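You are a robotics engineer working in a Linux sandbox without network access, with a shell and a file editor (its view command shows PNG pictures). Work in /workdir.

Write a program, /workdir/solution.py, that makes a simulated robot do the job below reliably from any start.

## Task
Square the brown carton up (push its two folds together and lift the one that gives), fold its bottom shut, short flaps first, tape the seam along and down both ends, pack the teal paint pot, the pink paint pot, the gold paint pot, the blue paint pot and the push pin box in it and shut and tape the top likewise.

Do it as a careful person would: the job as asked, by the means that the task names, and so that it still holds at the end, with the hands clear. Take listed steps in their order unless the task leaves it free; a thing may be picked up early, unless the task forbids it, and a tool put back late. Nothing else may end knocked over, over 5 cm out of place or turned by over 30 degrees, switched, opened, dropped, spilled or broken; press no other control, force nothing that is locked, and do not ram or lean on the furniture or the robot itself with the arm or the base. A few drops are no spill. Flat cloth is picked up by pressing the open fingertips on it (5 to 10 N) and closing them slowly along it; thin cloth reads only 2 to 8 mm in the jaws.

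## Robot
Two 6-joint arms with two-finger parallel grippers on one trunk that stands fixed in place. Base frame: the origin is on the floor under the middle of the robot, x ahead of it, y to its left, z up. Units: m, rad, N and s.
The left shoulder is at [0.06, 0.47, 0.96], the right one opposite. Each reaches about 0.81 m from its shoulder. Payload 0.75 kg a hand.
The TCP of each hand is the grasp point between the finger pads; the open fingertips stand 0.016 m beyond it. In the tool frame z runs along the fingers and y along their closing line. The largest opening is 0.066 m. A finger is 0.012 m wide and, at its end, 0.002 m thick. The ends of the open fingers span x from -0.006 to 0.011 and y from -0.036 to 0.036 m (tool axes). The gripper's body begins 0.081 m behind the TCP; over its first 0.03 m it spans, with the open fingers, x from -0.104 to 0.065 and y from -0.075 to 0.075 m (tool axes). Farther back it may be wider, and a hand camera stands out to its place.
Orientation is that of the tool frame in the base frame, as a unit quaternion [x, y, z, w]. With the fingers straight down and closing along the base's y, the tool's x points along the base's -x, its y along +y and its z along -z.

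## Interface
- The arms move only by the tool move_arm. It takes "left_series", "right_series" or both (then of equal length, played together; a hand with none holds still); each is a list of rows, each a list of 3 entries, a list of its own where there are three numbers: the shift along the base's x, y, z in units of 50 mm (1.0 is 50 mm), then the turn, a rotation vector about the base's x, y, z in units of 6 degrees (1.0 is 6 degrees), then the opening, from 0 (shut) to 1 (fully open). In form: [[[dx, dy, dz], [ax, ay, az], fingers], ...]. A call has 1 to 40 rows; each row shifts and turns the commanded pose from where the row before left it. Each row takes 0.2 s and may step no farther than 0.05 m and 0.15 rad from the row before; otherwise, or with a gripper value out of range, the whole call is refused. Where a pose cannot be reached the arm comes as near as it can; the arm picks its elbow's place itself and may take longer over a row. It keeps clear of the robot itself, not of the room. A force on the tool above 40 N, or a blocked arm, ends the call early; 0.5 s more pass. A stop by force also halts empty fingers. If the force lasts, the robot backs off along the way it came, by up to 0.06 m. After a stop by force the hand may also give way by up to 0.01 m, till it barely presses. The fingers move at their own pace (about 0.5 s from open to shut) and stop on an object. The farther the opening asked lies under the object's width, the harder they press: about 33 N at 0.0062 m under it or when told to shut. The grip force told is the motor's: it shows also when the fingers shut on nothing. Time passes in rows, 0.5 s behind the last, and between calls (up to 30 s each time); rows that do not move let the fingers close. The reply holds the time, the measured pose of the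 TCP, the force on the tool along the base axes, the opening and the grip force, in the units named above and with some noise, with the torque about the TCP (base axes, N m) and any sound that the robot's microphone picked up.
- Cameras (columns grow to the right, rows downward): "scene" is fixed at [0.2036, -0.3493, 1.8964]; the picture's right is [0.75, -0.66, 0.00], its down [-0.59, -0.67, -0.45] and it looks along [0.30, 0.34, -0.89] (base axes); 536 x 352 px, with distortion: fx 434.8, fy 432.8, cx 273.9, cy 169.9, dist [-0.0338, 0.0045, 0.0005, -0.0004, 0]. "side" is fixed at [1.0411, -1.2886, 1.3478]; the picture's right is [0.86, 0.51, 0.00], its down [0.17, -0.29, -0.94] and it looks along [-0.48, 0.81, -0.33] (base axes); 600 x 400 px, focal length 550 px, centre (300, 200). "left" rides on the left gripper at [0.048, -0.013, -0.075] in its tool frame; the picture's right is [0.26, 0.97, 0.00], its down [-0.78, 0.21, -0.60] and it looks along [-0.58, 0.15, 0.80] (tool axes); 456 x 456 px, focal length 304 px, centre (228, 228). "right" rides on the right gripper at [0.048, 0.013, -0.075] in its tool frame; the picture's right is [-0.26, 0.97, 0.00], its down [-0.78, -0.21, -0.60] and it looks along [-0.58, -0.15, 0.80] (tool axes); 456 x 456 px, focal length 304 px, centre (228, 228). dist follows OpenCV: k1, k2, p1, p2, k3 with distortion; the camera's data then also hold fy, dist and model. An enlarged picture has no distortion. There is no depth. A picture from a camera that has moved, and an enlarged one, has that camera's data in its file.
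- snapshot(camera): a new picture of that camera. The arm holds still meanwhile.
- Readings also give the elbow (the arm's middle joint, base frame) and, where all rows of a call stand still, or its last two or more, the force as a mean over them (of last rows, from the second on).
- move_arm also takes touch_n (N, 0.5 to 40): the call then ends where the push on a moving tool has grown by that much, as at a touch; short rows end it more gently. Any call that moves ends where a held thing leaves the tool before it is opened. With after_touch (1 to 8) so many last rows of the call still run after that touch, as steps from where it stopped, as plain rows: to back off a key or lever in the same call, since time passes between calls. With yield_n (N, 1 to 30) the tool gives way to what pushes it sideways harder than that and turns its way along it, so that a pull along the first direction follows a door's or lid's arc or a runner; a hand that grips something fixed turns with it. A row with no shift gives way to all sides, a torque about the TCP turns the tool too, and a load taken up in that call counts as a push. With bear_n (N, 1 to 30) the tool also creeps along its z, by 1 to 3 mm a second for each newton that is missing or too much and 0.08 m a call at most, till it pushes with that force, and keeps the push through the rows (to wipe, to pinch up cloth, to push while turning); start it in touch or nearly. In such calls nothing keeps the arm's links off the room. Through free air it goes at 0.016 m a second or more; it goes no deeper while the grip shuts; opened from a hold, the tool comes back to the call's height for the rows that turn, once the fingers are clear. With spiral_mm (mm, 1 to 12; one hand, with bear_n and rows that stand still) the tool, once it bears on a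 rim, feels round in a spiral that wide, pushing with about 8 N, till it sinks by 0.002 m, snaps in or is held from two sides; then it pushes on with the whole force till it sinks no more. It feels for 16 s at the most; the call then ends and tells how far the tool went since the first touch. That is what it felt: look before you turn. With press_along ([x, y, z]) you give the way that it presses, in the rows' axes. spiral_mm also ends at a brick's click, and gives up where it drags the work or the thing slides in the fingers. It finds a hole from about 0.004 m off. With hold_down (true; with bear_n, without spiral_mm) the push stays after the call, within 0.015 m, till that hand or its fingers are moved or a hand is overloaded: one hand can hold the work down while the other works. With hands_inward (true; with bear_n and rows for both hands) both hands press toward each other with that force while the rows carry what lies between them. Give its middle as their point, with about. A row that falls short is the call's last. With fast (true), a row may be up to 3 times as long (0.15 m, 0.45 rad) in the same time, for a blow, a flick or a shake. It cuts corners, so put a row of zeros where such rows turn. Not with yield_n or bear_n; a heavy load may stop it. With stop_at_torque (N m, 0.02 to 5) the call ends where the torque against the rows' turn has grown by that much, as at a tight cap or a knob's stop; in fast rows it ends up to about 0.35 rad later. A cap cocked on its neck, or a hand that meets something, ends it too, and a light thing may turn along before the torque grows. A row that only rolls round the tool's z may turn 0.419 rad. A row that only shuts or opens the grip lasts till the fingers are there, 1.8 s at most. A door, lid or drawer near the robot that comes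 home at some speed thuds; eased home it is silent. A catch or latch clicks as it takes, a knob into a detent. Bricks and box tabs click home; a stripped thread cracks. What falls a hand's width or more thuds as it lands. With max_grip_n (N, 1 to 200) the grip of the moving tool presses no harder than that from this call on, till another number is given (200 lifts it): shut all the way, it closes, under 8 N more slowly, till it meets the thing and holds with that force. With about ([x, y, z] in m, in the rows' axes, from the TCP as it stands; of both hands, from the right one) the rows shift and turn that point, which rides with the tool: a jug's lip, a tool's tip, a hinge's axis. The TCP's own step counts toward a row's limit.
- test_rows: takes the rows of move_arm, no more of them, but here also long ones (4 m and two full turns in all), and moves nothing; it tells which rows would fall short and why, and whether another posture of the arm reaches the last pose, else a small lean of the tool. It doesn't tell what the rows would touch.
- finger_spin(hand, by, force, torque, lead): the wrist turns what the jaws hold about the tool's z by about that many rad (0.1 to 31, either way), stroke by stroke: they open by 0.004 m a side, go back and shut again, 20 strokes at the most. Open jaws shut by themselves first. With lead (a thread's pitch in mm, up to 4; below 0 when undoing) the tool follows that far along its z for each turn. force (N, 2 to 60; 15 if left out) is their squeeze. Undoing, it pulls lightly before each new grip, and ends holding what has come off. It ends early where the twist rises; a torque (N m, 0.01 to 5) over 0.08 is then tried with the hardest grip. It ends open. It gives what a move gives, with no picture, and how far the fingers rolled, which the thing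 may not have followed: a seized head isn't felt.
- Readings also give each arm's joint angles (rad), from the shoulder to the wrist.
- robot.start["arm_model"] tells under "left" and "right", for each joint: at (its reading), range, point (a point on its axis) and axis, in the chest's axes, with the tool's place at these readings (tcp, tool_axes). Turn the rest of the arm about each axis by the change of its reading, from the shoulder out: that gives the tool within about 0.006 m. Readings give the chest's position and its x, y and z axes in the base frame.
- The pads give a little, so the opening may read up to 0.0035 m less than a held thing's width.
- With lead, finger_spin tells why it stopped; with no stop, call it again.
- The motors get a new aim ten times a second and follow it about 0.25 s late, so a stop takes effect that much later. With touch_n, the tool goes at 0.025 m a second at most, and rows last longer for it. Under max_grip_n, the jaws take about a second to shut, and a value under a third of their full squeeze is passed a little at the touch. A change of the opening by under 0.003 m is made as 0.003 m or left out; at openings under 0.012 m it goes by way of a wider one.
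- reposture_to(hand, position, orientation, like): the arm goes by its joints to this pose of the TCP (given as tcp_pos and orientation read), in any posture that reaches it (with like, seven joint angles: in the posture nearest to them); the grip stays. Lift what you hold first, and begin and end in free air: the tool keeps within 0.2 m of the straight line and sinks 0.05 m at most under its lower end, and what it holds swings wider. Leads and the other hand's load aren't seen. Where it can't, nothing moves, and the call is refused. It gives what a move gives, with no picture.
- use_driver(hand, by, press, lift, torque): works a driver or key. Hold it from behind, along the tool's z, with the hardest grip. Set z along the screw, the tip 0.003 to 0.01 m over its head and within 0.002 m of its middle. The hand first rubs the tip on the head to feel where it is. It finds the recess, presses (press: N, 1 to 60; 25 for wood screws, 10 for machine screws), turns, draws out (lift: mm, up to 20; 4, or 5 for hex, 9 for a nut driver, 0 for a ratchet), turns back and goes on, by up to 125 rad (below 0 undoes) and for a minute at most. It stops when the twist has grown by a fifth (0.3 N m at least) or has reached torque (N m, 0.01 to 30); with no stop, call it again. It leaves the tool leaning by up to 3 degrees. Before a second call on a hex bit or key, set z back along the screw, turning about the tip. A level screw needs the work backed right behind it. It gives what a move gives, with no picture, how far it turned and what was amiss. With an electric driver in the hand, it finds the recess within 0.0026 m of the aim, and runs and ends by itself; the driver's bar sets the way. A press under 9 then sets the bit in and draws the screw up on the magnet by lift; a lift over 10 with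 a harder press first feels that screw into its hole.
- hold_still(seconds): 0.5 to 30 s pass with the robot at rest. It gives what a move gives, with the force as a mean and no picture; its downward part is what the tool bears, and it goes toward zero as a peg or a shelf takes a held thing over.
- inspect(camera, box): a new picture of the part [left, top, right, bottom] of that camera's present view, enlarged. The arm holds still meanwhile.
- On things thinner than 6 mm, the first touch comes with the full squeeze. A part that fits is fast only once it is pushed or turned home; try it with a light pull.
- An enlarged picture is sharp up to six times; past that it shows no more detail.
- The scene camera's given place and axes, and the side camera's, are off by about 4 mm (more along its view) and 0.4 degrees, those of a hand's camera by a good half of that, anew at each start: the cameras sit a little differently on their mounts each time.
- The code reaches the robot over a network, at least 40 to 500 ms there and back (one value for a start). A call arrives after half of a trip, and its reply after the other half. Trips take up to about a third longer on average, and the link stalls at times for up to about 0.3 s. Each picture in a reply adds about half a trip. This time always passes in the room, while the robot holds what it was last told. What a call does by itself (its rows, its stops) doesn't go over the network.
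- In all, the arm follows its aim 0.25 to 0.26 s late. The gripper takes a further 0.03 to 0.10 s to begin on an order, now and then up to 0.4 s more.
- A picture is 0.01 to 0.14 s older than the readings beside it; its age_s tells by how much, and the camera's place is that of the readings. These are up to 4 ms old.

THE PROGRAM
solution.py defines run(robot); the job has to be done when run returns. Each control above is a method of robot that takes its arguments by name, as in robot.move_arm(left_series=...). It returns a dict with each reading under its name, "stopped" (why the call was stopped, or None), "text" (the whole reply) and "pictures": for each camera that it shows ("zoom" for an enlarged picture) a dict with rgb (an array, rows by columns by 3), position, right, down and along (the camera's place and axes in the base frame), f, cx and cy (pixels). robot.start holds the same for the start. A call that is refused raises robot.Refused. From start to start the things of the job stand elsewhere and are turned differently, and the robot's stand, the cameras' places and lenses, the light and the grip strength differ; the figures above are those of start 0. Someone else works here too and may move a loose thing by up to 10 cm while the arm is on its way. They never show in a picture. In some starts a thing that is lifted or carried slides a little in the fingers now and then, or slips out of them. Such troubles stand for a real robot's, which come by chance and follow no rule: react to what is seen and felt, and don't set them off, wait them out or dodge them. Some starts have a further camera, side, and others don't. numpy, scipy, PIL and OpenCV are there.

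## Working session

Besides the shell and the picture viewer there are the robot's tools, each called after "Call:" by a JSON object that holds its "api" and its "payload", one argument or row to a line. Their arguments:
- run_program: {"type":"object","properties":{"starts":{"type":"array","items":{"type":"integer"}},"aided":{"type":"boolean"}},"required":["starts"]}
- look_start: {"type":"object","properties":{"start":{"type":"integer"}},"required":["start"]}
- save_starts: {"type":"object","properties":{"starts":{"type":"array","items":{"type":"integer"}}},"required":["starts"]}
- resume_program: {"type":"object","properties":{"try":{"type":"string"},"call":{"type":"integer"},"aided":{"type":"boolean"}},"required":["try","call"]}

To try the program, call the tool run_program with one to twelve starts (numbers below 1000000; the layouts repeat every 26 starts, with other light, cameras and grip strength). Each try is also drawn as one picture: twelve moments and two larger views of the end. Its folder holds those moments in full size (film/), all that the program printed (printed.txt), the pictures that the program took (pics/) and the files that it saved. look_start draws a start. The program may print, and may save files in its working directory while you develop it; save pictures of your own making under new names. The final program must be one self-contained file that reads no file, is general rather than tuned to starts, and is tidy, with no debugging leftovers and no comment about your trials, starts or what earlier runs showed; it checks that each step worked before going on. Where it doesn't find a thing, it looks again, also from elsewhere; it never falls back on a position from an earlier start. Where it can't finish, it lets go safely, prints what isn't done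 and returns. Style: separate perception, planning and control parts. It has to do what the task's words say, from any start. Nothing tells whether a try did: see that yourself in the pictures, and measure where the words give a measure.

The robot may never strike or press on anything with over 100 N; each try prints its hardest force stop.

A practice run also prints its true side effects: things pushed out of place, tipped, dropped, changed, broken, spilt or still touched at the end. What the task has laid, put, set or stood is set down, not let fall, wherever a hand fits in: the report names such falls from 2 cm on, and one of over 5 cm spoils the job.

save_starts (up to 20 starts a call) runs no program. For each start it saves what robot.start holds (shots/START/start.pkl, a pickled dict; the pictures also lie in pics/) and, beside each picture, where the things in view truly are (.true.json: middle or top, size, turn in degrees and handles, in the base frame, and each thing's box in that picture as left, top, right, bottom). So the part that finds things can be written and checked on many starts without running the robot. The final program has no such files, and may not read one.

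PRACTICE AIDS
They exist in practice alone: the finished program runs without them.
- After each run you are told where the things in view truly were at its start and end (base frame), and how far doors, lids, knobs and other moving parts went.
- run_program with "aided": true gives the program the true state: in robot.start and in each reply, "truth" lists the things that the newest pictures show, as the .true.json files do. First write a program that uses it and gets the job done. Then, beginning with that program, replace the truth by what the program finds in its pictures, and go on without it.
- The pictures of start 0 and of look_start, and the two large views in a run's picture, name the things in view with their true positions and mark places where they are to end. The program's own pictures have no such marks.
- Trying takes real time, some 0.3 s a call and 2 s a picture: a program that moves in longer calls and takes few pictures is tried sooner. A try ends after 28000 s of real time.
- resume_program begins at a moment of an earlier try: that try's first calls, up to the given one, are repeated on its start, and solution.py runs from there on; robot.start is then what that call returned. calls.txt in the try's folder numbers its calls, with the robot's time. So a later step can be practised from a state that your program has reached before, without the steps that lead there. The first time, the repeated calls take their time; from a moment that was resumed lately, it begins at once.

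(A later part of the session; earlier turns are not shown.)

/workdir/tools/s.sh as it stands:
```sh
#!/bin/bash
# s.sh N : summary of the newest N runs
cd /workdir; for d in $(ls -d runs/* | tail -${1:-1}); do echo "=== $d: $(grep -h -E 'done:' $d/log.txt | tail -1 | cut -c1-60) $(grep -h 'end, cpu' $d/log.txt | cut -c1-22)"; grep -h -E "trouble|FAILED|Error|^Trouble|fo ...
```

Call:
{"api": "run_program", "payload": {
  "starts": [6,9,11,12,20,27,28,30,31,33],
  "aided": true
}}

```text
start 6: the program ran to its end; ended at 453 s after 217 calls; force stops 0; side effects: none; picture: runs/131_start6/film.png
truly, at the start (base frame, m): brown carton middle [0.481, -0.009, 0.742], turned -92.0 degrees; teal paint pot middle [0.594, 0.271, 0.76], turned -104.0 degrees; brown carton inside top [0.439, -0.007, 0.818], turned -92.0 degrees; pink paint pot middle [0.601, 0.401, 0.76], turned -66.0 degrees; gold paint pot middle [0.676, -0.211, 0.76], turned -90.0 degrees; blue paint pot middle [0.732, -0.319, 0.76], turned -137.0 degrees; push pin box middle [0.409, 0.262, 0.757], turned -84.0 degrees; brown carton left wall middle [0.482, 0.021, 0.748], turned to 2.0 degrees (shut 90.0, open 0.0); brown carton left bottom flap middle [0.4, 0.025, 0.748], turned to 0.0 degrees (shut 90.0, open 0.0); brown carton left top flap middle [0.565, 0.018, 0.748], turned to 0.0 degrees (shut 90.0, open 0.0); brown carton front bottom flap middle [0.395, -0.005, 0.742], turned to 0.0 degrees (shut 90.0, open 0.0); brown carton front top flap middle [0.567, -0.012, 0.742], turned to 0.0 degrees (shut 90.0, open 0.0); red tape gun middle [0.499, -0.398, 0.769], turned 0.0 degrees; carton leaflet middle [0.801, 0.055, 0.873], turned -90.0 degrees
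truly, at the end (base frame, m): brown carton middle [0.357, -0.036, 0.864], turned -41.0 degrees; teal paint pot middle [0.486, 0.404, 0.76], turned -69.0 degrees; brown carton inside top [0.408, 0.022, 0.906], turned -41.0 degrees; pink paint pot middle [0.601, 0.401, 0.76], turned -66.0 degrees; gold paint pot middle [0.676, -0.211, 0.76], turned -90.0 degrees; blue paint pot middle [0.732, -0.319, 0.76], turned -137.0 degrees; push pin box middle [0.34, 0.357, 0.757], turned -84.0 degrees; red tape gun middle [0.499, -0.398, 0.769], turned 0.0 degrees
truly, parts that move: brown carton left wall turns from 90 (shut) to 0 (open) degrees: 2 at the start, 2 to 135 on the way, 75 at the end; brown carton left bottom flap turns from 90 (shut) to 0 (open) degrees: 0 at the start, 0 to 60.7 on the way, 33.8 at the end; brown carton left top flap turns from 90 (shut) to 0 (open) degrees: 0 at the start, -1.3 to 0 on the way, -1.2 at the end; brown carton front bottom flap turns from 90 (shut) to 0 (open) degrees: 0 at the start, -34.2 to 0.1 on the way, -17.1 at the end; brown carton front top flap turns from 90 (shut) to 0 (open) degrees: 0 at the start, -0.8 to 0.1 on the way, -0.1 at the end; brown carton back wall turns from 90 (shut) to 0 (open) degrees: 178 at the start, 45 to 178 on the way, 105 at the end; brown carton back bottom flap turns from 90 (shut) to 0 (open) degrees: 0 at the start, -27.4 to 0 on the way, -12.8 at the end; brown carton back top flap turns from 90 (shut) to 0 (open) degrees: 0 at the start, -1.3 to 0.9 on the way, 0.8 at the end

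start 9: the program ran to its end; ended at 2077 s after 930 calls; force stops 0; side effects: none; picture: runs/131_start9/film.png
truly, at the start (base frame, m): brown carton middle [0.424, -0.008, 0.742], turned -77.0 degrees; teal paint pot middle [0.545, 0.219, 0.76], turned -93.0 degrees; brown carton inside top [0.383, -0.017, 0.818], turned -77.0 degrees; pink paint pot middle [0.543, 0.321, 0.76], turned -101.0 degrees; gold paint pot middle [0.512, -0.285, 0.76], turned -104.0 degrees; blue paint pot middle [0.664, -0.3, 0.76], turned -113.0 degrees; push pin box middle [0.404, 0.224, 0.757], turned -107.0 degrees; brown carton back bottom flap middle [0.373, -0.173, 0.751], turned to 0.0 degrees (shut 90.0, open 0.0); brown carton right bottom flap middle [0.383, -0.202, 0.744], turned to -0.0 degrees (shut 90.0, open 0.0); brown carton back wall middle [0.457, -0.154, 0.751], turned to 178.0 degrees (shut 90.0, open 0.0); brown carton right wall middle [0.464, -0.184, 0.744], turned to 2.0 degrees (shut 90.0, open 0.0); brown carton left wall middle [0.418, 0.021, 0.748], turned to 2.0 degrees (shut 90.0, open 0.0); brown carton back top flap middle [0.541, -0.135, 0.751], turned to 0.0 degrees (shut 90.0, open 0.0); brown carton front bottom flap middle [0.34, -0.027, 0.742], turned to 0.0 degrees (shut 90.0, open 0.0); brown carton left bottom flap middle [0.337, 0.003, 0.748], turned to 0.0 degrees (shut 90.0, open 0.0); brown carton right top flap middle [0.544, -0.166, 0.744], turned to -0.0 degrees (shut 90.0, open 0.0)
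truly, at the end (base frame, m): brown carton middle [0.393, -0.121, 0.79], turned 152.0 degrees; teal paint pot middle [0.341, -0.046, 0.767], turned 82.0 degrees; brown carton inside top [0.429, -0.052, 0.748], turned 152.0 degrees; pink paint pot middle [0.482, -0.118, 0.767], turned 136.0 degrees; gold paint pot middle [0.372, 0.019, 0.767], turned -106.0 degrees; blue paint pot middle [0.513, -0.055, 0.767], turned -94.0 degrees; push pin box middle [0.423, -0.059, 0.764], turned -160.0 degrees; red tape gun middle [0.473, -0.464, 0.769], turned 18.0 degrees
truly, parts that move: brown carton back bottom flap turns from 90 (shut) to 0 (open) degrees: 0 at the start, -12 to 90.3 on the way, 90 at the end; brown carton right bottom flap turns from 90 (shut) to 0 (open) degrees: -0 at the start, -0 to 138 on the way, 89.7 at the end; brown carton back wall turns from 90 (shut) to 0 (open) degrees: 178 at the start, 45 to 178 on the way, 91.8 at the end; brown carton right wall turns from 90 (shut) to 0 (open) degrees: 2 at the start, 2 to 135 on the way, 88.2 at the end; brown carton left wall turns from 90 (shut) to 0 (open) degrees: 2 at the start, 2 to 135 on the way, 88.2 at the end; brown carton back top flap turns from 90 (shut) to 0 (open) degrees: 0 at the start, -43.8 to 90.3 on the way, 90.3 at the end; brown carton front bottom flap turns from 90 (shut) to 0 (open) degrees: 0 at the start, -5.9 to 90.3 on the way, 90 at the end; brown carton left bottom flap turns from 90 (shut) to 0 (open) degrees: 0 at the start, 0 to 136.1 on the way, 89.7 at the end

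start 11: the program ran to its end; ended at 1972 s after 1017 calls; force stops 0; side effects: none; picture: runs/131_start11/film.png
truly, at the start (base frame, m): brown carton middle [0.475, 0.103, 0.742], turned -114.0 degrees; teal paint pot middle [0.639, 0.226, 0.76], turned -95.0 degrees; brown carton inside top [0.437, 0.12, 0.818], turned -114.0 degrees; pink paint pot middle [0.696, 0.321, 0.76], turned -73.0 degrees; gold paint pot middle [0.643, -0.222, 0.76], turned -96.0 degrees; blue paint pot middle [0.589, -0.3, 0.76], turned -108.0 degrees; push pin box middle [0.5, 0.282, 0.757], turned -117.0 degrees; brown carton right bottom flap middle [0.327, -0.028, 0.744], turned to -0.0 degrees (shut 90.0, open 0.0); brown carton back bottom flap middle [0.336, 0.001, 0.751], turned to 0.0 degrees (shut 90.0, open 0.0); brown carton back wall middle [0.415, -0.034, 0.751], turned to 178.0 degrees (shut 90.0, open 0.0); brown carton back top flap middle [0.494, -0.069, 0.751], turned to 0.0 degrees (shut 90.0, open 0.0); brown carton left bottom flap middle [0.412, 0.164, 0.748], turned to 0.0 degrees (shut 90.0, open 0.0); brown carton front bottom flap middle [0.396, 0.138, 0.742], turned to 0.0 degrees (shut 90.0, open 0.0); brown carton left wall middle [0.487, 0.131, 0.748], turned to 2.0 degrees (shut 90.0, open 0.0); brown carton front top flap middle [0.554, 0.068, 0.742], turned to 0.0 degrees (shut 90.0, open 0.0); brown carton left top flap middle [0.563, 0.098, 0.748], turned to 0.0 degrees (shut 90.0, open 0.0)
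truly, at the end (base frame, m): brown carton middle [0.391, -0.122, 0.79], turned 150.0 degrees; teal paint pot middle [0.34, -0.05, 0.767], turned 55.0 degrees; brown carton inside top [0.429, -0.055, 0.748], turned 150.0 degrees; pink paint pot middle [0.479, -0.125, 0.767], turned -155.0 degrees; gold paint pot middle [0.513, -0.064, 0.767], turned -162.0 degrees; blue paint pot middle [0.375, 0.013, 0.767], turned 23.0 degrees; push pin box middle [0.423, -0.066, 0.764], turned -162.0 degrees; red tape gun middle [0.483, -0.43, 0.769], turned 19.0 degrees
truly, parts that move: brown carton right bottom flap turns from 90 (shut) to 0 (open) degrees: -0 at the start, -1 to 138 on the way, 89.7 at the end; brown carton back bottom flap turns from 90 (shut) to 0 (open) degrees: 0 at the start, -7.5 to 90.3 on the way, 90 at the end; brown carton back wall turns from 90 (shut) to 0 (open) degrees: 178 at the start, 45.1 to 178 on the way, 91 at the end; brown carton back top flap turns from 90 (shut) to 0 (open) degrees: 0 at the start, -43.6 to 90.3 on the way, 90.3 at the end; brown carton left bottom flap turns from 90 (shut) to 0 (open) degrees: 0 at the start, 0 to 136.8 on the way, 89.7 at the end; brown carton front bottom flap turns from 90 (shut) to 0 (open) degrees: 0 at the start, -3 to 90.3 on the way, 90 at the end; brown carton left wall turns from 90 (shut) to 0 (open) degrees: 2 at the start, 2 to 134.9 on the way, 89 at the end; brown carton front top flap turns from 90 (shut) to 0 (open) degrees: 0 at the start, -44.3 to 90.3 on the way, 90.2 at the end

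start 12: the program ran to its end; ended at 285 s after 138 calls; force stops 0; side effects: none; picture: runs/131_start12/film.png
truly, at the start (base frame, m): brown carton middle [0.426, 0.007, 0.742], turned -86.0 degrees; teal paint pot middle [0.507, 0.253, 0.76], turned -64.0 degrees; brown carton inside top [0.384, 0.003, 0.818], turned -86.0 degrees; pink paint pot middle [0.592, 0.364, 0.76], turned -87.0 degrees; gold paint pot middle [0.694, -0.236, 0.76], turned -105.0 degrees; blue paint pot middle [0.654, -0.324, 0.76], turned -105.0 degrees; push pin box middle [0.383, 0.262, 0.757], turned -58.0 degrees; brown carton left bottom flap middle [0.341, 0.03, 0.748], turned to 0.0 degrees (shut 90.0, open 0.0); brown carton left wall middle [0.424, 0.037, 0.748], turned to 2.0 degrees (shut 90.0, open 0.0); brown carton front bottom flap middle [0.34, 0.0, 0.742], turned to 0.0 degrees (shut 90.0, open 0.0); brown carton left top flap middle [0.506, 0.043, 0.748], turned to 0.0 degrees (shut 90.0, open 0.0); brown carton front top flap middle [0.512, 0.013, 0.742], turned to 0.0 degrees (shut 90.0, open 0.0); brown carton back bottom flap middle [0.351, -0.149, 0.751], turned to 0.0 degrees (shut 90.0, open 0.0); brown carton back wall middle [0.437, -0.143, 0.751], turned to 178.0 degrees (shut 90.0, open 0.0); red tape gun middle [0.438, -0.404, 0.769], turned 7.0 degrees; brown carton back top flap middle [0.523, -0.136, 0.751], turned to 0.0 degrees (shut 90.0, open 0.0)
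truly, at the end (base frame, m): brown carton middle [0.426, 0.007, 0.742], turned -86.0 degrees; teal paint pot middle [0.507, 0.253, 0.76], turned -64.0 degrees; brown carton inside top [0.384, 0.003, 0.818], turned -86.0 degrees; pink paint pot middle [0.592, 0.364, 0.76], turned -87.0 degrees; gold paint pot middle [0.694, -0.236, 0.76], turned -105.0 degrees; blue paint pot middle [0.654, -0.324, 0.76], turned -105.0 degrees; push pin box middle [0.313, 0.288, 0.765], turned 138.0 degrees; red tape gun middle [0.438, -0.404, 0.769], turned 7.0 degrees
truly, parts that move: brown carton left bottom flap turns from 90 (shut) to 0 (open) degrees: 0 at the start, 0 to 0 on the way, 0 at the end; brown carton left wall turns from 90 (shut) to 0 (open) degrees: 2 at the start, 2 to 2 on the way, 2 at the end; brown carton front bottom flap turns from 90 (shut) to 0 (open) degrees: 0 at the start, 0 to 0 on the way, 0 at the end; brown carton left top flap turns from 90 (shut) to 0 (open) degrees: 0 at the start, 0 to 0 on the way, 0 at the end; brown carton front top flap turns from 90 (shut) to 0 (open) degrees: 0 at the start, 0 to 0 on the way, 0 at the end; brown carton back bottom flap turns from 90 (shut) to 0 (open) degrees: 0 at the start, 0 to 0 on the way, 0 at the end; brown carton back wall turns from 90 (shut) to 0 (open) degrees: 178 at the start, 178 to 178 on the way, 178 at the end; brown carton back top flap turns from 90 (shut) to 0 (open) degrees: 0 at the start, 0 to 0 on the way, 0 at the end

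start 20: the program ran to its end; ended at 1865 s after 893 calls; force stops 0; side effects: none; picture: runs/131_start20/film.png
truly, at the start (base frame, m): brown carton middle [0.43, 0.025, 0.742], turned -90.0 degrees; teal paint pot middle [0.59, 0.215, 0.76], turned -79.0 degrees; brown carton inside top [0.388, 0.025, 0.818], turned -90.0 degrees; pink paint pot middle [0.57, 0.3, 0.76], turned -76.0 degrees; gold paint pot middle [0.605, -0.285, 0.76], turned -99.0 degrees; blue paint pot middle [0.62, -0.37, 0.76], turned -103.0 degrees; push pin box middle [0.45, 0.28, 0.757], turned -87.0 degrees; brown carton back bottom flap middle [0.344, -0.125, 0.751], turned to 0.0 degrees (shut 90.0, open 0.0); brown carton back wall middle [0.43, -0.125, 0.751], turned to 178.0 degrees (shut 90.0, open 0.0); brown carton front bottom flap middle [0.344, 0.025, 0.742], turned to 0.0 degrees (shut 90.0, open 0.0); brown carton left bottom flap middle [0.348, 0.055, 0.748], turned to 0.0 degrees (shut 90.0, open 0.0); brown carton back top flap middle [0.516, -0.125, 0.751], turned to 0.0 degrees (shut 90.0, open 0.0); brown carton left wall middle [0.43, 0.055, 0.748], turned to 2.0 degrees (shut 90.0, open 0.0); brown carton front top flap middle [0.516, 0.025, 0.742], turned to 0.0 degrees (shut 90.0, open 0.0); brown carton left top flap middle [0.512, 0.055, 0.748], turned to 0.0 degrees (shut 90.0, open 0.0); red tape gun middle [0.442, -0.421, 0.769], turned 10.0 degrees
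truly, at the end (base frame, m): brown carton middle [0.385, -0.118, 0.79], turned 150.0 degrees; teal paint pot middle [0.336, -0.042, 0.767], turned 99.0 degrees; brown carton inside top [0.423, -0.051, 0.748], turned 150.0 degrees; pink paint pot middle [0.472, -0.123, 0.767], turned 176.0 degrees; gold paint pot middle [0.368, 0.019, 0.767], turned -90.0 degrees; blue paint pot middle [0.507, -0.058, 0.767], turned -117.0 degrees; push pin box middle [0.416, -0.058, 0.764], turned -162.0 degrees; red tape gun middle [0.442, -0.423, 0.769], turned 22.0 degrees
truly, parts that move: brown carton back bottom flap turns from 90 (shut) to 0 (open) degrees: 0 at the start, -8.8 to 90.3 on the way, 90 at the end; brown carton back wall turns from 90 (shut) to 0 (open) degrees: 178 at the start, 45 to 178 on the way, 92 at the end; brown carton front bottom flap turns from 90 (shut) to 0 (open) degrees: 0 at the start, -4 to 90.3 on the way, 90 at the end; brown carton left bottom flap turns from 90 (shut) to 0 (open) degrees: 0 at the start, -0.3 to 138.4 on the way, 89.7 at the end; brown carton back top flap turns from 90 (shut) to 0 (open) degrees: 0 at the start, -44.9 to 90.3 on the way, 90.3 at the end; brown carton left wall turns from 90 (shut) to 0 (open) degrees: 2 at the start, 2 to 135 on the way, 88 at the end; brown carton front top flap turns from 90 (shut) to 0 (open) degrees: 0 at the start, -46.1 to 90.3 on the way, 90.2 at the end; brown carton left top flap turns from 90 (shut) to 0 (open) degrees: 0 at the start, -1.3 to 125.7 on the way, 90 at the end

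start 27: the program ran to its end; ended at 1572 s after 844 calls; force stops 0; side effects: none; picture: runs/131_start27/film.png
truly, at the start (base frame, m): brown carton middle [0.448, 0.084, 0.742], turned -84.0 degrees; teal paint pot middle [0.639, 0.237, 0.76], turned -64.0 degrees; brown carton inside top [0.406, 0.079, 0.818], turned -84.0 degrees; pink paint pot middle [0.718, 0.363, 0.76], turned -105.0 degrees; gold paint pot middle [0.565, -0.28, 0.76], turned -73.0 degrees; blue paint pot middle [0.672, -0.277, 0.76], turned -100.0 degrees; push pin box middle [0.477, 0.373, 0.757], turned -91.0 degrees; brown carton left wall middle [0.445, 0.114, 0.748], turned to 2.0 degrees (shut 90.0, open 0.0); brown carton left top flap middle [0.527, 0.122, 0.748], turned to 0.0 degrees (shut 90.0, open 0.0); brown carton left bottom flap middle [0.363, 0.105, 0.748], turned to 0.0 degrees (shut 90.0, open 0.0); brown carton front top flap middle [0.534, 0.092, 0.742], turned to 0.0 degrees (shut 90.0, open 0.0); brown carton front bottom flap middle [0.362, 0.075, 0.742], turned to 0.0 degrees (shut 90.0, open 0.0); red tape gun middle [0.577, -0.414, 0.769], turned 3.0 degrees
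truly, at the end (base frame, m): brown carton middle [0.384, -0.123, 0.79], turned 149.0 degrees; teal paint pot middle [0.336, -0.048, 0.767], turned 106.0 degrees; brown carton inside top [0.424, -0.058, 0.748], turned 149.0 degrees; pink paint pot middle [0.471, -0.127, 0.767], turned 169.0 degrees; gold paint pot middle [0.507, -0.068, 0.767], turned -41.0 degrees; blue paint pot middle [0.372, 0.018, 0.767], turned -44.0 degrees; push pin box middle [0.417, -0.065, 0.764], turned -163.0 degrees
truly, parts that move: brown carton left wall turns from 90 (shut) to 0 (open) degrees: 2 at the start, 2 to 135 on the way, 88 at the end; brown carton left top flap turns from 90 (shut) to 0 (open) degrees: 0 at the start, -1.3 to 129 on the way, 90 at the end; brown carton left bottom flap turns from 90 (shut) to 0 (open) degrees: 0 at the start, -0.4 to 136.6 on the way, 89.7 at the end; brown carton front top flap turns from 90 (shut) to 0 (open) degrees: 0 at the start, -42.9 to 90.3 on the way, 90.2 at the end; brown carton front bottom flap turns from 90 (shut) to 0 (open) degrees: 0 at the start, -4.1 to 90.3 on the way, 90 at the end; brown carton back wall turns from 90 (shut) to 0 (open) degrees: 178 at the start, 45 to 178 on the way, 92 at the end; brown carton back bottom flap turns from 90 (shut) to 0 (open) degrees: 0 at the start, -11 to 90.3 on the way, 90 at the end; brown carton back top flap turns from 90 (shut) to 0 (open) degrees: 0 at the start, -43.6 to 90.3 on the way, 90.3 at the end

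start 28: the program ran to its end; ended at 1581 s after 863 calls; force stops 0; side effects: none; picture: runs/131_start28/film.png
truly, at the start (base frame, m): teal paint pot middle [0.704, 0.212, 0.76], turned -116.0 degrees; brown carton inside top [0.409, 0.091, 0.818], turned -80.0 degrees; pink paint pot middle [0.598, 0.367, 0.76], turned -60.0 degrees; gold paint pot middle [0.68, -0.13, 0.76], turned -95.0 degrees; blue paint pot middle [0.653, -0.289, 0.76], turned -70.0 degrees; push pin box middle [0.525, 0.275, 0.757], turned -87.0 degrees; brown carton back bottom flap middle [0.392, -0.065, 0.751], turned to 0.0 degrees (shut 90.0, open 0.0); brown carton right bottom flap middle [0.401, -0.094, 0.744], turned to -0.0 degrees (shut 90.0, open 0.0); brown carton back wall middle [0.477, -0.05, 0.751], turned to 178.0 degrees (shut 90.0, open 0.0); brown carton front bottom flap middle [0.366, 0.083, 0.742], turned to 0.0 degrees (shut 90.0, open 0.0); brown carton left bottom flap middle [0.364, 0.113, 0.748], turned to 0.0 degrees (shut 90.0, open 0.0); brown carton back top flap middle [0.562, -0.034, 0.751], turned to 0.0 degrees (shut 90.0, open 0.0); brown carton left wall middle [0.445, 0.128, 0.748], turned to 2.0 degrees (shut 90.0, open 0.0); paint cup middle [0.1, 0.96, 0.783], turned 65.0 degrees; brown carton front top flap middle [0.536, 0.113, 0.742], turned to 0.0 degrees (shut 90.0, open 0.0); brown carton left top flap middle [0.526, 0.142, 0.748], turned to 0.0 degrees (shut 90.0, open 0.0)
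truly, at the end (base frame, m): brown carton middle [0.391, -0.118, 0.79], turned 151.0 degrees; teal paint pot middle [0.477, -0.122, 0.767], turned 110.0 degrees; brown carton inside top [0.429, -0.052, 0.748], turned 151.0 degrees; pink paint pot middle [0.344, -0.049, 0.767], turned 114.0 degrees; gold paint pot middle [0.515, -0.059, 0.767], turned -118.0 degrees; blue paint pot middle [0.381, 0.022, 0.767], turned 36.0 degrees; push pin box middle [0.419, -0.06, 0.764], turned 18.0 degrees; red tape gun middle [0.563, -0.419, 0.769], turned -13.0 degrees
truly, parts that move: brown carton back bottom flap turns from 90 (shut) to 0 (open) degrees: 0 at the start, -9.6 to 90.3 on the way, 90 at the end; brown carton right bottom flap turns from 90 (shut) to 0 (open) degrees: -0 at the start, -0 to 136.5 on the way, 89.7 at the end; brown carton back wall turns from 90 (shut) to 0 (open) degrees: 178 at the start, 46.3 to 178 on the way, 90.5 at the end; brown carton front bottom flap turns from 90 (shut) to 0 (open) degrees: 0 at the start, -3.6 to 90.3 on the way, 90 at the end; brown carton left bottom flap turns from 90 (shut) to 0 (open) degrees: 0 at the start, -0.7 to 136.7 on the way, 89.7 at the end; brown carton back top flap turns from 90 (shut) to 0 (open) degrees: 0 at the start, -43.9 to 90.3 on the way, 90.3 at the end; brown carton left wall turns from 90 (shut) to 0 (open) degrees: 2 at the start, 2 to 133.7 on the way, 89.5 at the end; brown carton front top flap turns from 90 (shut) to 0 (open) degrees: 0 at the start, -40.9 to 90.3 on the way, 90.2 at the end

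start 30: the program ran to its end; ended at 1648 s after 868 calls; force stops 0; side effects: none; picture: runs/131_start30/film.png
truly, at the start (base frame, m): brown carton middle [0.463, 0.092, 0.742], turned -93.0 degrees; teal paint pot middle [0.59, 0.215, 0.76], turned -79.0 degrees; brown carton inside top [0.421, 0.095, 0.818], turned -93.0 degrees; pink paint pot middle [0.61, 0.322, 0.76], turned -102.0 degrees; gold paint pot middle [0.499, -0.312, 0.76], turned -84.0 degrees; blue paint pot middle [0.743, -0.344, 0.76], turned -105.0 degrees; push pin box middle [0.463, 0.29, 0.757], turned -90.0 degrees; brown carton back bottom flap middle [0.369, -0.053, 0.751], turned to 0.0 degrees (shut 90.0, open 0.0); brown carton back wall middle [0.455, -0.057, 0.751], turned to 178.0 degrees (shut 90.0, open 0.0); brown carton back top flap middle [0.542, -0.062, 0.751], turned to 0.0 degrees (shut 90.0, open 0.0); brown carton left bottom flap middle [0.382, 0.127, 0.748], turned to 0.0 degrees (shut 90.0, open 0.0); brown carton front bottom flap middle [0.377, 0.097, 0.742], turned to 0.0 degrees (shut 90.0, open 0.0); brown carton left wall middle [0.464, 0.123, 0.748], turned to 2.0 degrees (shut 90.0, open 0.0); brown carton front top flap middle [0.549, 0.088, 0.742], turned to 0.0 degrees (shut 90.0, open 0.0); brown carton left top flap middle [0.547, 0.118, 0.748], turned to 0.0 degrees (shut 90.0, open 0.0)
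truly, at the end (base frame, m): brown carton middle [0.391, -0.124, 0.79], turned 151.0 degrees; teal paint pot middle [0.34, -0.05, 0.767], turned 31.0 degrees; brown carton inside top [0.428, -0.057, 0.748], turned 151.0 degrees; pink paint pot middle [0.481, -0.124, 0.767], turned 151.0 degrees; gold paint pot middle [0.372, 0.012, 0.767], turned -70.0 degrees; blue paint pot middle [0.512, -0.062, 0.767], turned -82.0 degrees; push pin box middle [0.417, -0.06, 0.764], turned 20.0 degrees; red tape gun middle [0.503, -0.476, 0.769], turned 11.0 degrees
truly, parts that move: brown carton back bottom flap turns from 90 (shut) to 0 (open) degrees: 0 at the start, -3.7 to 90.3 on the way, 90 at the end; brown carton back wall turns from 90 (shut) to 0 (open) degrees: 178 at the start, 45 to 178 on the way, 91.9 at the end; brown carton back top flap turns from 90 (shut) to 0 (open) degrees: 0 at the start, -42.2 to 90.3 on the way, 90.3 at the end; brown carton left bottom flap turns from 90 (shut) to 0 (open) degrees: 0 at the start, -0.8 to 137.1 on the way, 89.7 at the end; brown carton front bottom flap turns from 90 (shut) to 0 (open) degrees: 0 at the start, -2.2 to 90.3 on the way, 90 at the end; brown carton left wall turns from 90 (shut) to 0 (open) degrees: 2 at the start, 2 to 135 on the way, 88.1 at the end; brown carton front top flap turns from 90 (shut) to 0 (open) degrees: 0 at the start, -50.2 to 90.3 on the way, 90.2 at the end; brown carton left top flap turns from 90 (shut) to 0 (open) degrees: 0 at the start, -1.3 to 125.3 on the way, 90 at the end

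start 31: the program ran to its end; ended at 439 s after 212 calls; force stops 0; side effects: none; picture: runs/131_start31/film.png
truly, at the start (base frame, m): brown carton middle [0.475, 0.01, 0.742], turned -105.0 degrees; teal paint pot middle [0.556, 0.215, 0.76], turned -73.0 degrees; brown carton inside top [0.434, 0.021, 0.818], turned -105.0 degrees; pink paint pot middle [0.674, 0.346, 0.76], turned -45.0 degrees; gold paint pot middle [0.657, -0.217, 0.76], turned -73.0 degrees; blue paint pot middle [0.7, -0.296, 0.76], turned -94.0 degrees; push pin box middle [0.381, 0.287, 0.757], turned -58.0 degrees; brown carton left bottom flap middle [0.404, 0.061, 0.748], turned to 0.0 degrees (shut 90.0, open 0.0); brown carton back bottom flap middle [0.352, -0.111, 0.751], turned to 0.0 degrees (shut 90.0, open 0.0); brown carton front bottom flap middle [0.392, 0.033, 0.742], turned to 0.0 degrees (shut 90.0, open 0.0); brown carton right bottom flap middle [0.348, -0.142, 0.744], turned to -0.0 degrees (shut 90.0, open 0.0); brown carton back wall middle [0.435, -0.134, 0.751], turned to 178.0 degrees (shut 90.0, open 0.0); brown carton left wall middle [0.483, 0.039, 0.748], turned to 2.0 degrees (shut 90.0, open 0.0); brown carton back top flap middle [0.518, -0.157, 0.751], turned to 0.0 degrees (shut 90.0, open 0.0); brown carton left top flap middle [0.563, 0.017, 0.748], turned to 0.0 degrees (shut 90.0, open 0.0); brown carton front top flap middle [0.558, -0.013, 0.742], turned to 0.0 degrees (shut 90.0, open 0.0)
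truly, at the end (base frame, m): brown carton middle [0.348, -0.058, 0.864], turned -11.0 degrees; teal paint pot middle [0.553, 0.385, 0.76], turned -73.0 degrees; brown carton inside top [0.363, 0.017, 0.906], turned -11.0 degrees; pink paint pot middle [0.674, 0.346, 0.76], turned -45.0 degrees; gold paint pot middle [0.657, -0.217, 0.76], turned -73.0 degrees; blue paint pot middle [0.7, -0.296, 0.76], turned -94.0 degrees; push pin box middle [0.325, 0.355, 0.757], turned -58.0 degrees; red tape gun middle [0.551, -0.427, 0.769], turned 3.0 degrees
truly, parts that move: brown carton left bottom flap turns from 90 (shut) to 0 (open) degrees: 0 at the start, 0 to 21.4 on the way, 4.2 at the end; brown carton back bottom flap turns from 90 (shut) to 0 (open) degrees: 0 at the start, -13 to 1.4 on the way, -9.1 at the end; brown carton front bottom flap turns from 90 (shut) to 0 (open) degrees: 0 at the start, -4.5 to 0.3 on the way, -0.8 at the end; brown carton right bottom flap turns from 90 (shut) to 0 (open) degrees: -0 at the start, -1.1 to 13.9 on the way, 2.3 at the end; brown carton back wall turns from 90 (shut) to 0 (open) degrees: 178 at the start, 45 to 178 on the way, 126.2 at the end; brown carton left wall turns from 90 (shut) to 0 (open) degrees: 2 at the start, 2 to 135 on the way, 53.8 at the end; brown carton back top flap turns from 90 (shut) to 0 (open) degrees: 0 at the start, -1.2 to 1.7 on the way, 0.2 at the end; brown carton left top flap turns from 90 (shut) to 0 (open) degrees: 0 at the start, -1.2 to 0 on the way, -1.2 at the end

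start 33: the program ran to its end; ended at 2301 s after 1297 calls; force stops 0; side effects: none; picture: runs/131_start33/film.png
truly, at the start (base frame, m): brown carton middle [0.363, 0.058, 0.742], turned -65.0 degrees; teal paint pot middle [0.653, 0.152, 0.76], turned -71.0 degrees; brown carton inside top [0.325, 0.04, 0.818], turned -65.0 degrees; pink paint pot middle [0.523, 0.237, 0.76], turned -78.0 degrees; gold paint pot middle [0.421, -0.302, 0.76], turned -77.0 degrees; blue paint pot middle [0.449, -0.403, 0.76], turned -111.0 degrees; push pin box middle [0.353, 0.25, 0.757], turned -105.0 degrees; brown carton back bottom flap middle [0.349, -0.114, 0.751], turned to 0.0 degrees (shut 90.0, open 0.0); brown carton back wall middle [0.427, -0.078, 0.751], turned to 178.0 degrees (shut 90.0, open 0.0); brown carton right bottom flap middle [0.365, -0.14, 0.744], turned to -0.0 degrees (shut 90.0, open 0.0); brown carton right wall middle [0.44, -0.105, 0.744], turned to 2.0 degrees (shut 90.0, open 0.0); brown carton back top flap middle [0.505, -0.041, 0.751], turned to 0.0 degrees (shut 90.0, open 0.0); brown carton right top flap middle [0.514, -0.07, 0.744], turned to -0.0 degrees (shut 90.0, open 0.0); brown carton left wall middle [0.35, 0.085, 0.748], turned to 2.0 degrees (shut 90.0, open 0.0); brown carton left bottom flap middle [0.275, 0.05, 0.748], turned to 0.0 degrees (shut 90.0, open 0.0); brown carton left top flap middle [0.425, 0.12, 0.748], turned to 0.0 degrees (shut 90.0, open 0.0)
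truly, at the end (base frame, m): brown carton middle [0.389, -0.124, 0.79], turned 151.0 degrees; teal paint pot middle [0.341, -0.046, 0.767], turned 165.0 degrees; brown carton inside top [0.427, -0.057, 0.748], turned 151.0 degrees; pink paint pot middle [0.475, -0.128, 0.767], turned 156.0 degrees; gold paint pot middle [0.51, -0.065, 0.767], turned -132.0 degrees; blue paint pot middle [0.374, 0.014, 0.767], turned 97.0 degrees; push pin box middle [0.42, -0.061, 0.764], turned 19.0 degrees; red tape gun middle [0.432, -0.527, 0.769], turned 8.0 degrees
truly, parts that move: brown carton back bottom flap turns from 90 (shut) to 0 (open) degrees: 0 at the start, -13.2 to 90.3 on the way, 90 at the end; brown carton back wall turns from 90 (shut) to 0 (open) degrees: 178 at the start, 45 to 178 on the way, 91.5 at the end; brown carton right bottom flap turns from 90 (shut) to 0 (open) degrees: -0 at the start, -0.8 to 137 on the way, 89.7 at the end; brown carton right wall turns from 90 (shut) to 0 (open) degrees: 2 at the start, 2 to 135 on the way, 88.5 at the end; brown carton back top flap turns from 90 (shut) to 0 (open) degrees: 0 at the start, -42.7 to 90.3 on the way, 90.3 at the end; brown carton right top flap turns from 90 (shut) to 0 (open) degrees: -0 at the start, -0 to 124.8 on the way, 90 at the end; brown carton left wall turns from 90 (shut) to 0 (open) degrees: 2 at the start, 2 to 135 on the way, 88.5 at the end; brown carton left bottom flap turns from 90 (shut) to 0 (open) degrees: 0 at the start, -0.1 to 137.7 on the way, 89.7 at the end
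```

```bash
cd /workdir; tools/s.sh 10 170 9 | grep -v "search carton"
```

```text
=== runs/131_start11: #1017 done: taping the top cpu 14 #1017 end, cpu 78.1 TR
#899 tape_holds left False
#899 trouble with taping the seam: the tape does not lie all along the seam and down both ends
=== runs/131_start12: #34 done: finding the things cpu 4 #138 end, cpu 8.7 TRUE
#46 trouble with setting the push pin box aside: the push pin box is not in the left hand
#55 > search push pin box | TRUE 
#63 > search push pin box | TRUE 
#70 trouble with setting the push pin box aside: the push pin box is not in the left hand
#79 > search push pin box | TRUE 
#87 > search push pin box | TRUE 
#94 trouble with setting the push pin box aside: the push pin box is not in the left hand
#103 > search push pin box | TRUE 
=== runs/131_start20: #893 done: taping the top cpu 5 #893 end, cpu 68.5 TRU
#33 > search push pin box | TRUE 
#80 trouble with setting the teal paint pot aside: the teal paint pot is not in the left hand
=== runs/131_start27: #844 done: taping the top cpu 5 #844 end, cpu 63.4 TRU
=== runs/131_start28: #863 done: taping the top cpu 4 #863 end, cpu 69.9 TRU
=== runs/131_start30: #868 done: taping the top cpu 4 #868 end, cpu 64.9 TRU
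=== runs/131_start31: #159 done: squaring the carton up cpu 7 #212 end, cpu 23.0 TRU
#193 trouble with folding the short flaps: the flaps jam
#205 FAILED folding the bottom shut Traceback (most recent call last):
=== runs/131_start33: #927 done: folding the top shut cpu 11 #1297 end, cpu 103.4 T
#369 trouble with taping the seam: the gun sticks
#1008 trouble with taping the seam: the gun sticks
#1139 trouble with taping the seam: the gun sticks
#1271 trouble with taping the seam: the gun sticks
#1290 FAILED taping the top Traceback (most recent call last):
=== runs/131_start6: #163 done: squaring the carton up cpu 7 #217 end, cpu 25.3 TRU
#32 > search tape gun | TRUE 
#199 trouble with folding the short flaps: the flaps jam
#210 FAILED folding the bottom shut Traceback (most recent call last):
=== runs/131_start9: #930 done: taping the top cpu 5 #930 end, cpu 79.5 TRU
#82 trouble with setting the teal paint pot aside: the teal paint pot is not in the left hand
```

```bash
cd /workdir && wc -l src/*.py && ls runs | tail -20 && cat tools/b.sh tools/s.sh tools/w.sh tools/t.sh
```

```text
   268 src/a_geometry.py
   155 src/b_things.py
   187 src/c_vision.py
   119 src/d_finding.py
   219 src/e_planning.py
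   345 src/f_steps.py
   252 src/g_control.py
   248 src/h_worker.py
   127 src/i_items.py
   561 src/j_job.py
    15 src/k_run.py
  2496 total
126_start8
127_start8
128_start1
128_start2
128_start3
128_start4
128_start5
128_start8
129_start3
130_start1
131_start11
131_start12
131_start20
131_start27
131_start28
131_start30
131_start31
131_start33
131_start6
131_start9
#!/bin/bash
# build a development version: b.sh trialfile
cd /workdir; cat src/*.py dev/harness.py dev/$1.py > solution.py; python3 -m py_compile solution.py && python3 -m pyflakes solution.py 2>/dev/null | grep -v redefinition; true
#!/bin/bash
# s.sh N : summary of the newest N runs
cd /workdir; for d in $(ls -d runs/* | tail -${1:-1}); do echo "=== $d: $(grep -h -E 'done:' $d/log.txt | tail -1 | cut -c1-60) $(grep -h 'end, cpu' $d/log.txt | cut -c1-22)"; grep -h -E "trouble|FAILED|Error|^Trouble|force|thud|tape_holds.*False|> search" $d/log.txt | cut -c1-${2:-170} | head -${3:-12}; done
#!/bin/bash
# w.sh run from to [width] [pattern to drop]
awk -v a=$2 -v b=$3 '{n=substr($1,2)+0} n>=a && n<=b' /workdir/runs/$1*/log.txt | grep -v -E "${5:-measure}" | sed 's/ *heard: rip.*/ rip/; s/ | TRUE.*//' | awk '{if ($2=="rip") printf "r "; else print}' | cut -c1-${4:-130}
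#!/bin/bash
grep -v "heard: rip" /workdir/runs/$1*/log.txt | grep -v "measure.*corner" | sed 's/ C [-0-9]* [-0-9]* [-0-9]*//; s/| TRUE .*//; s/ EST tape gun.*//; s/  */ /g' | cut -c1-${4:-120} | sed -n "${2:-1},${3:-80}p"
```

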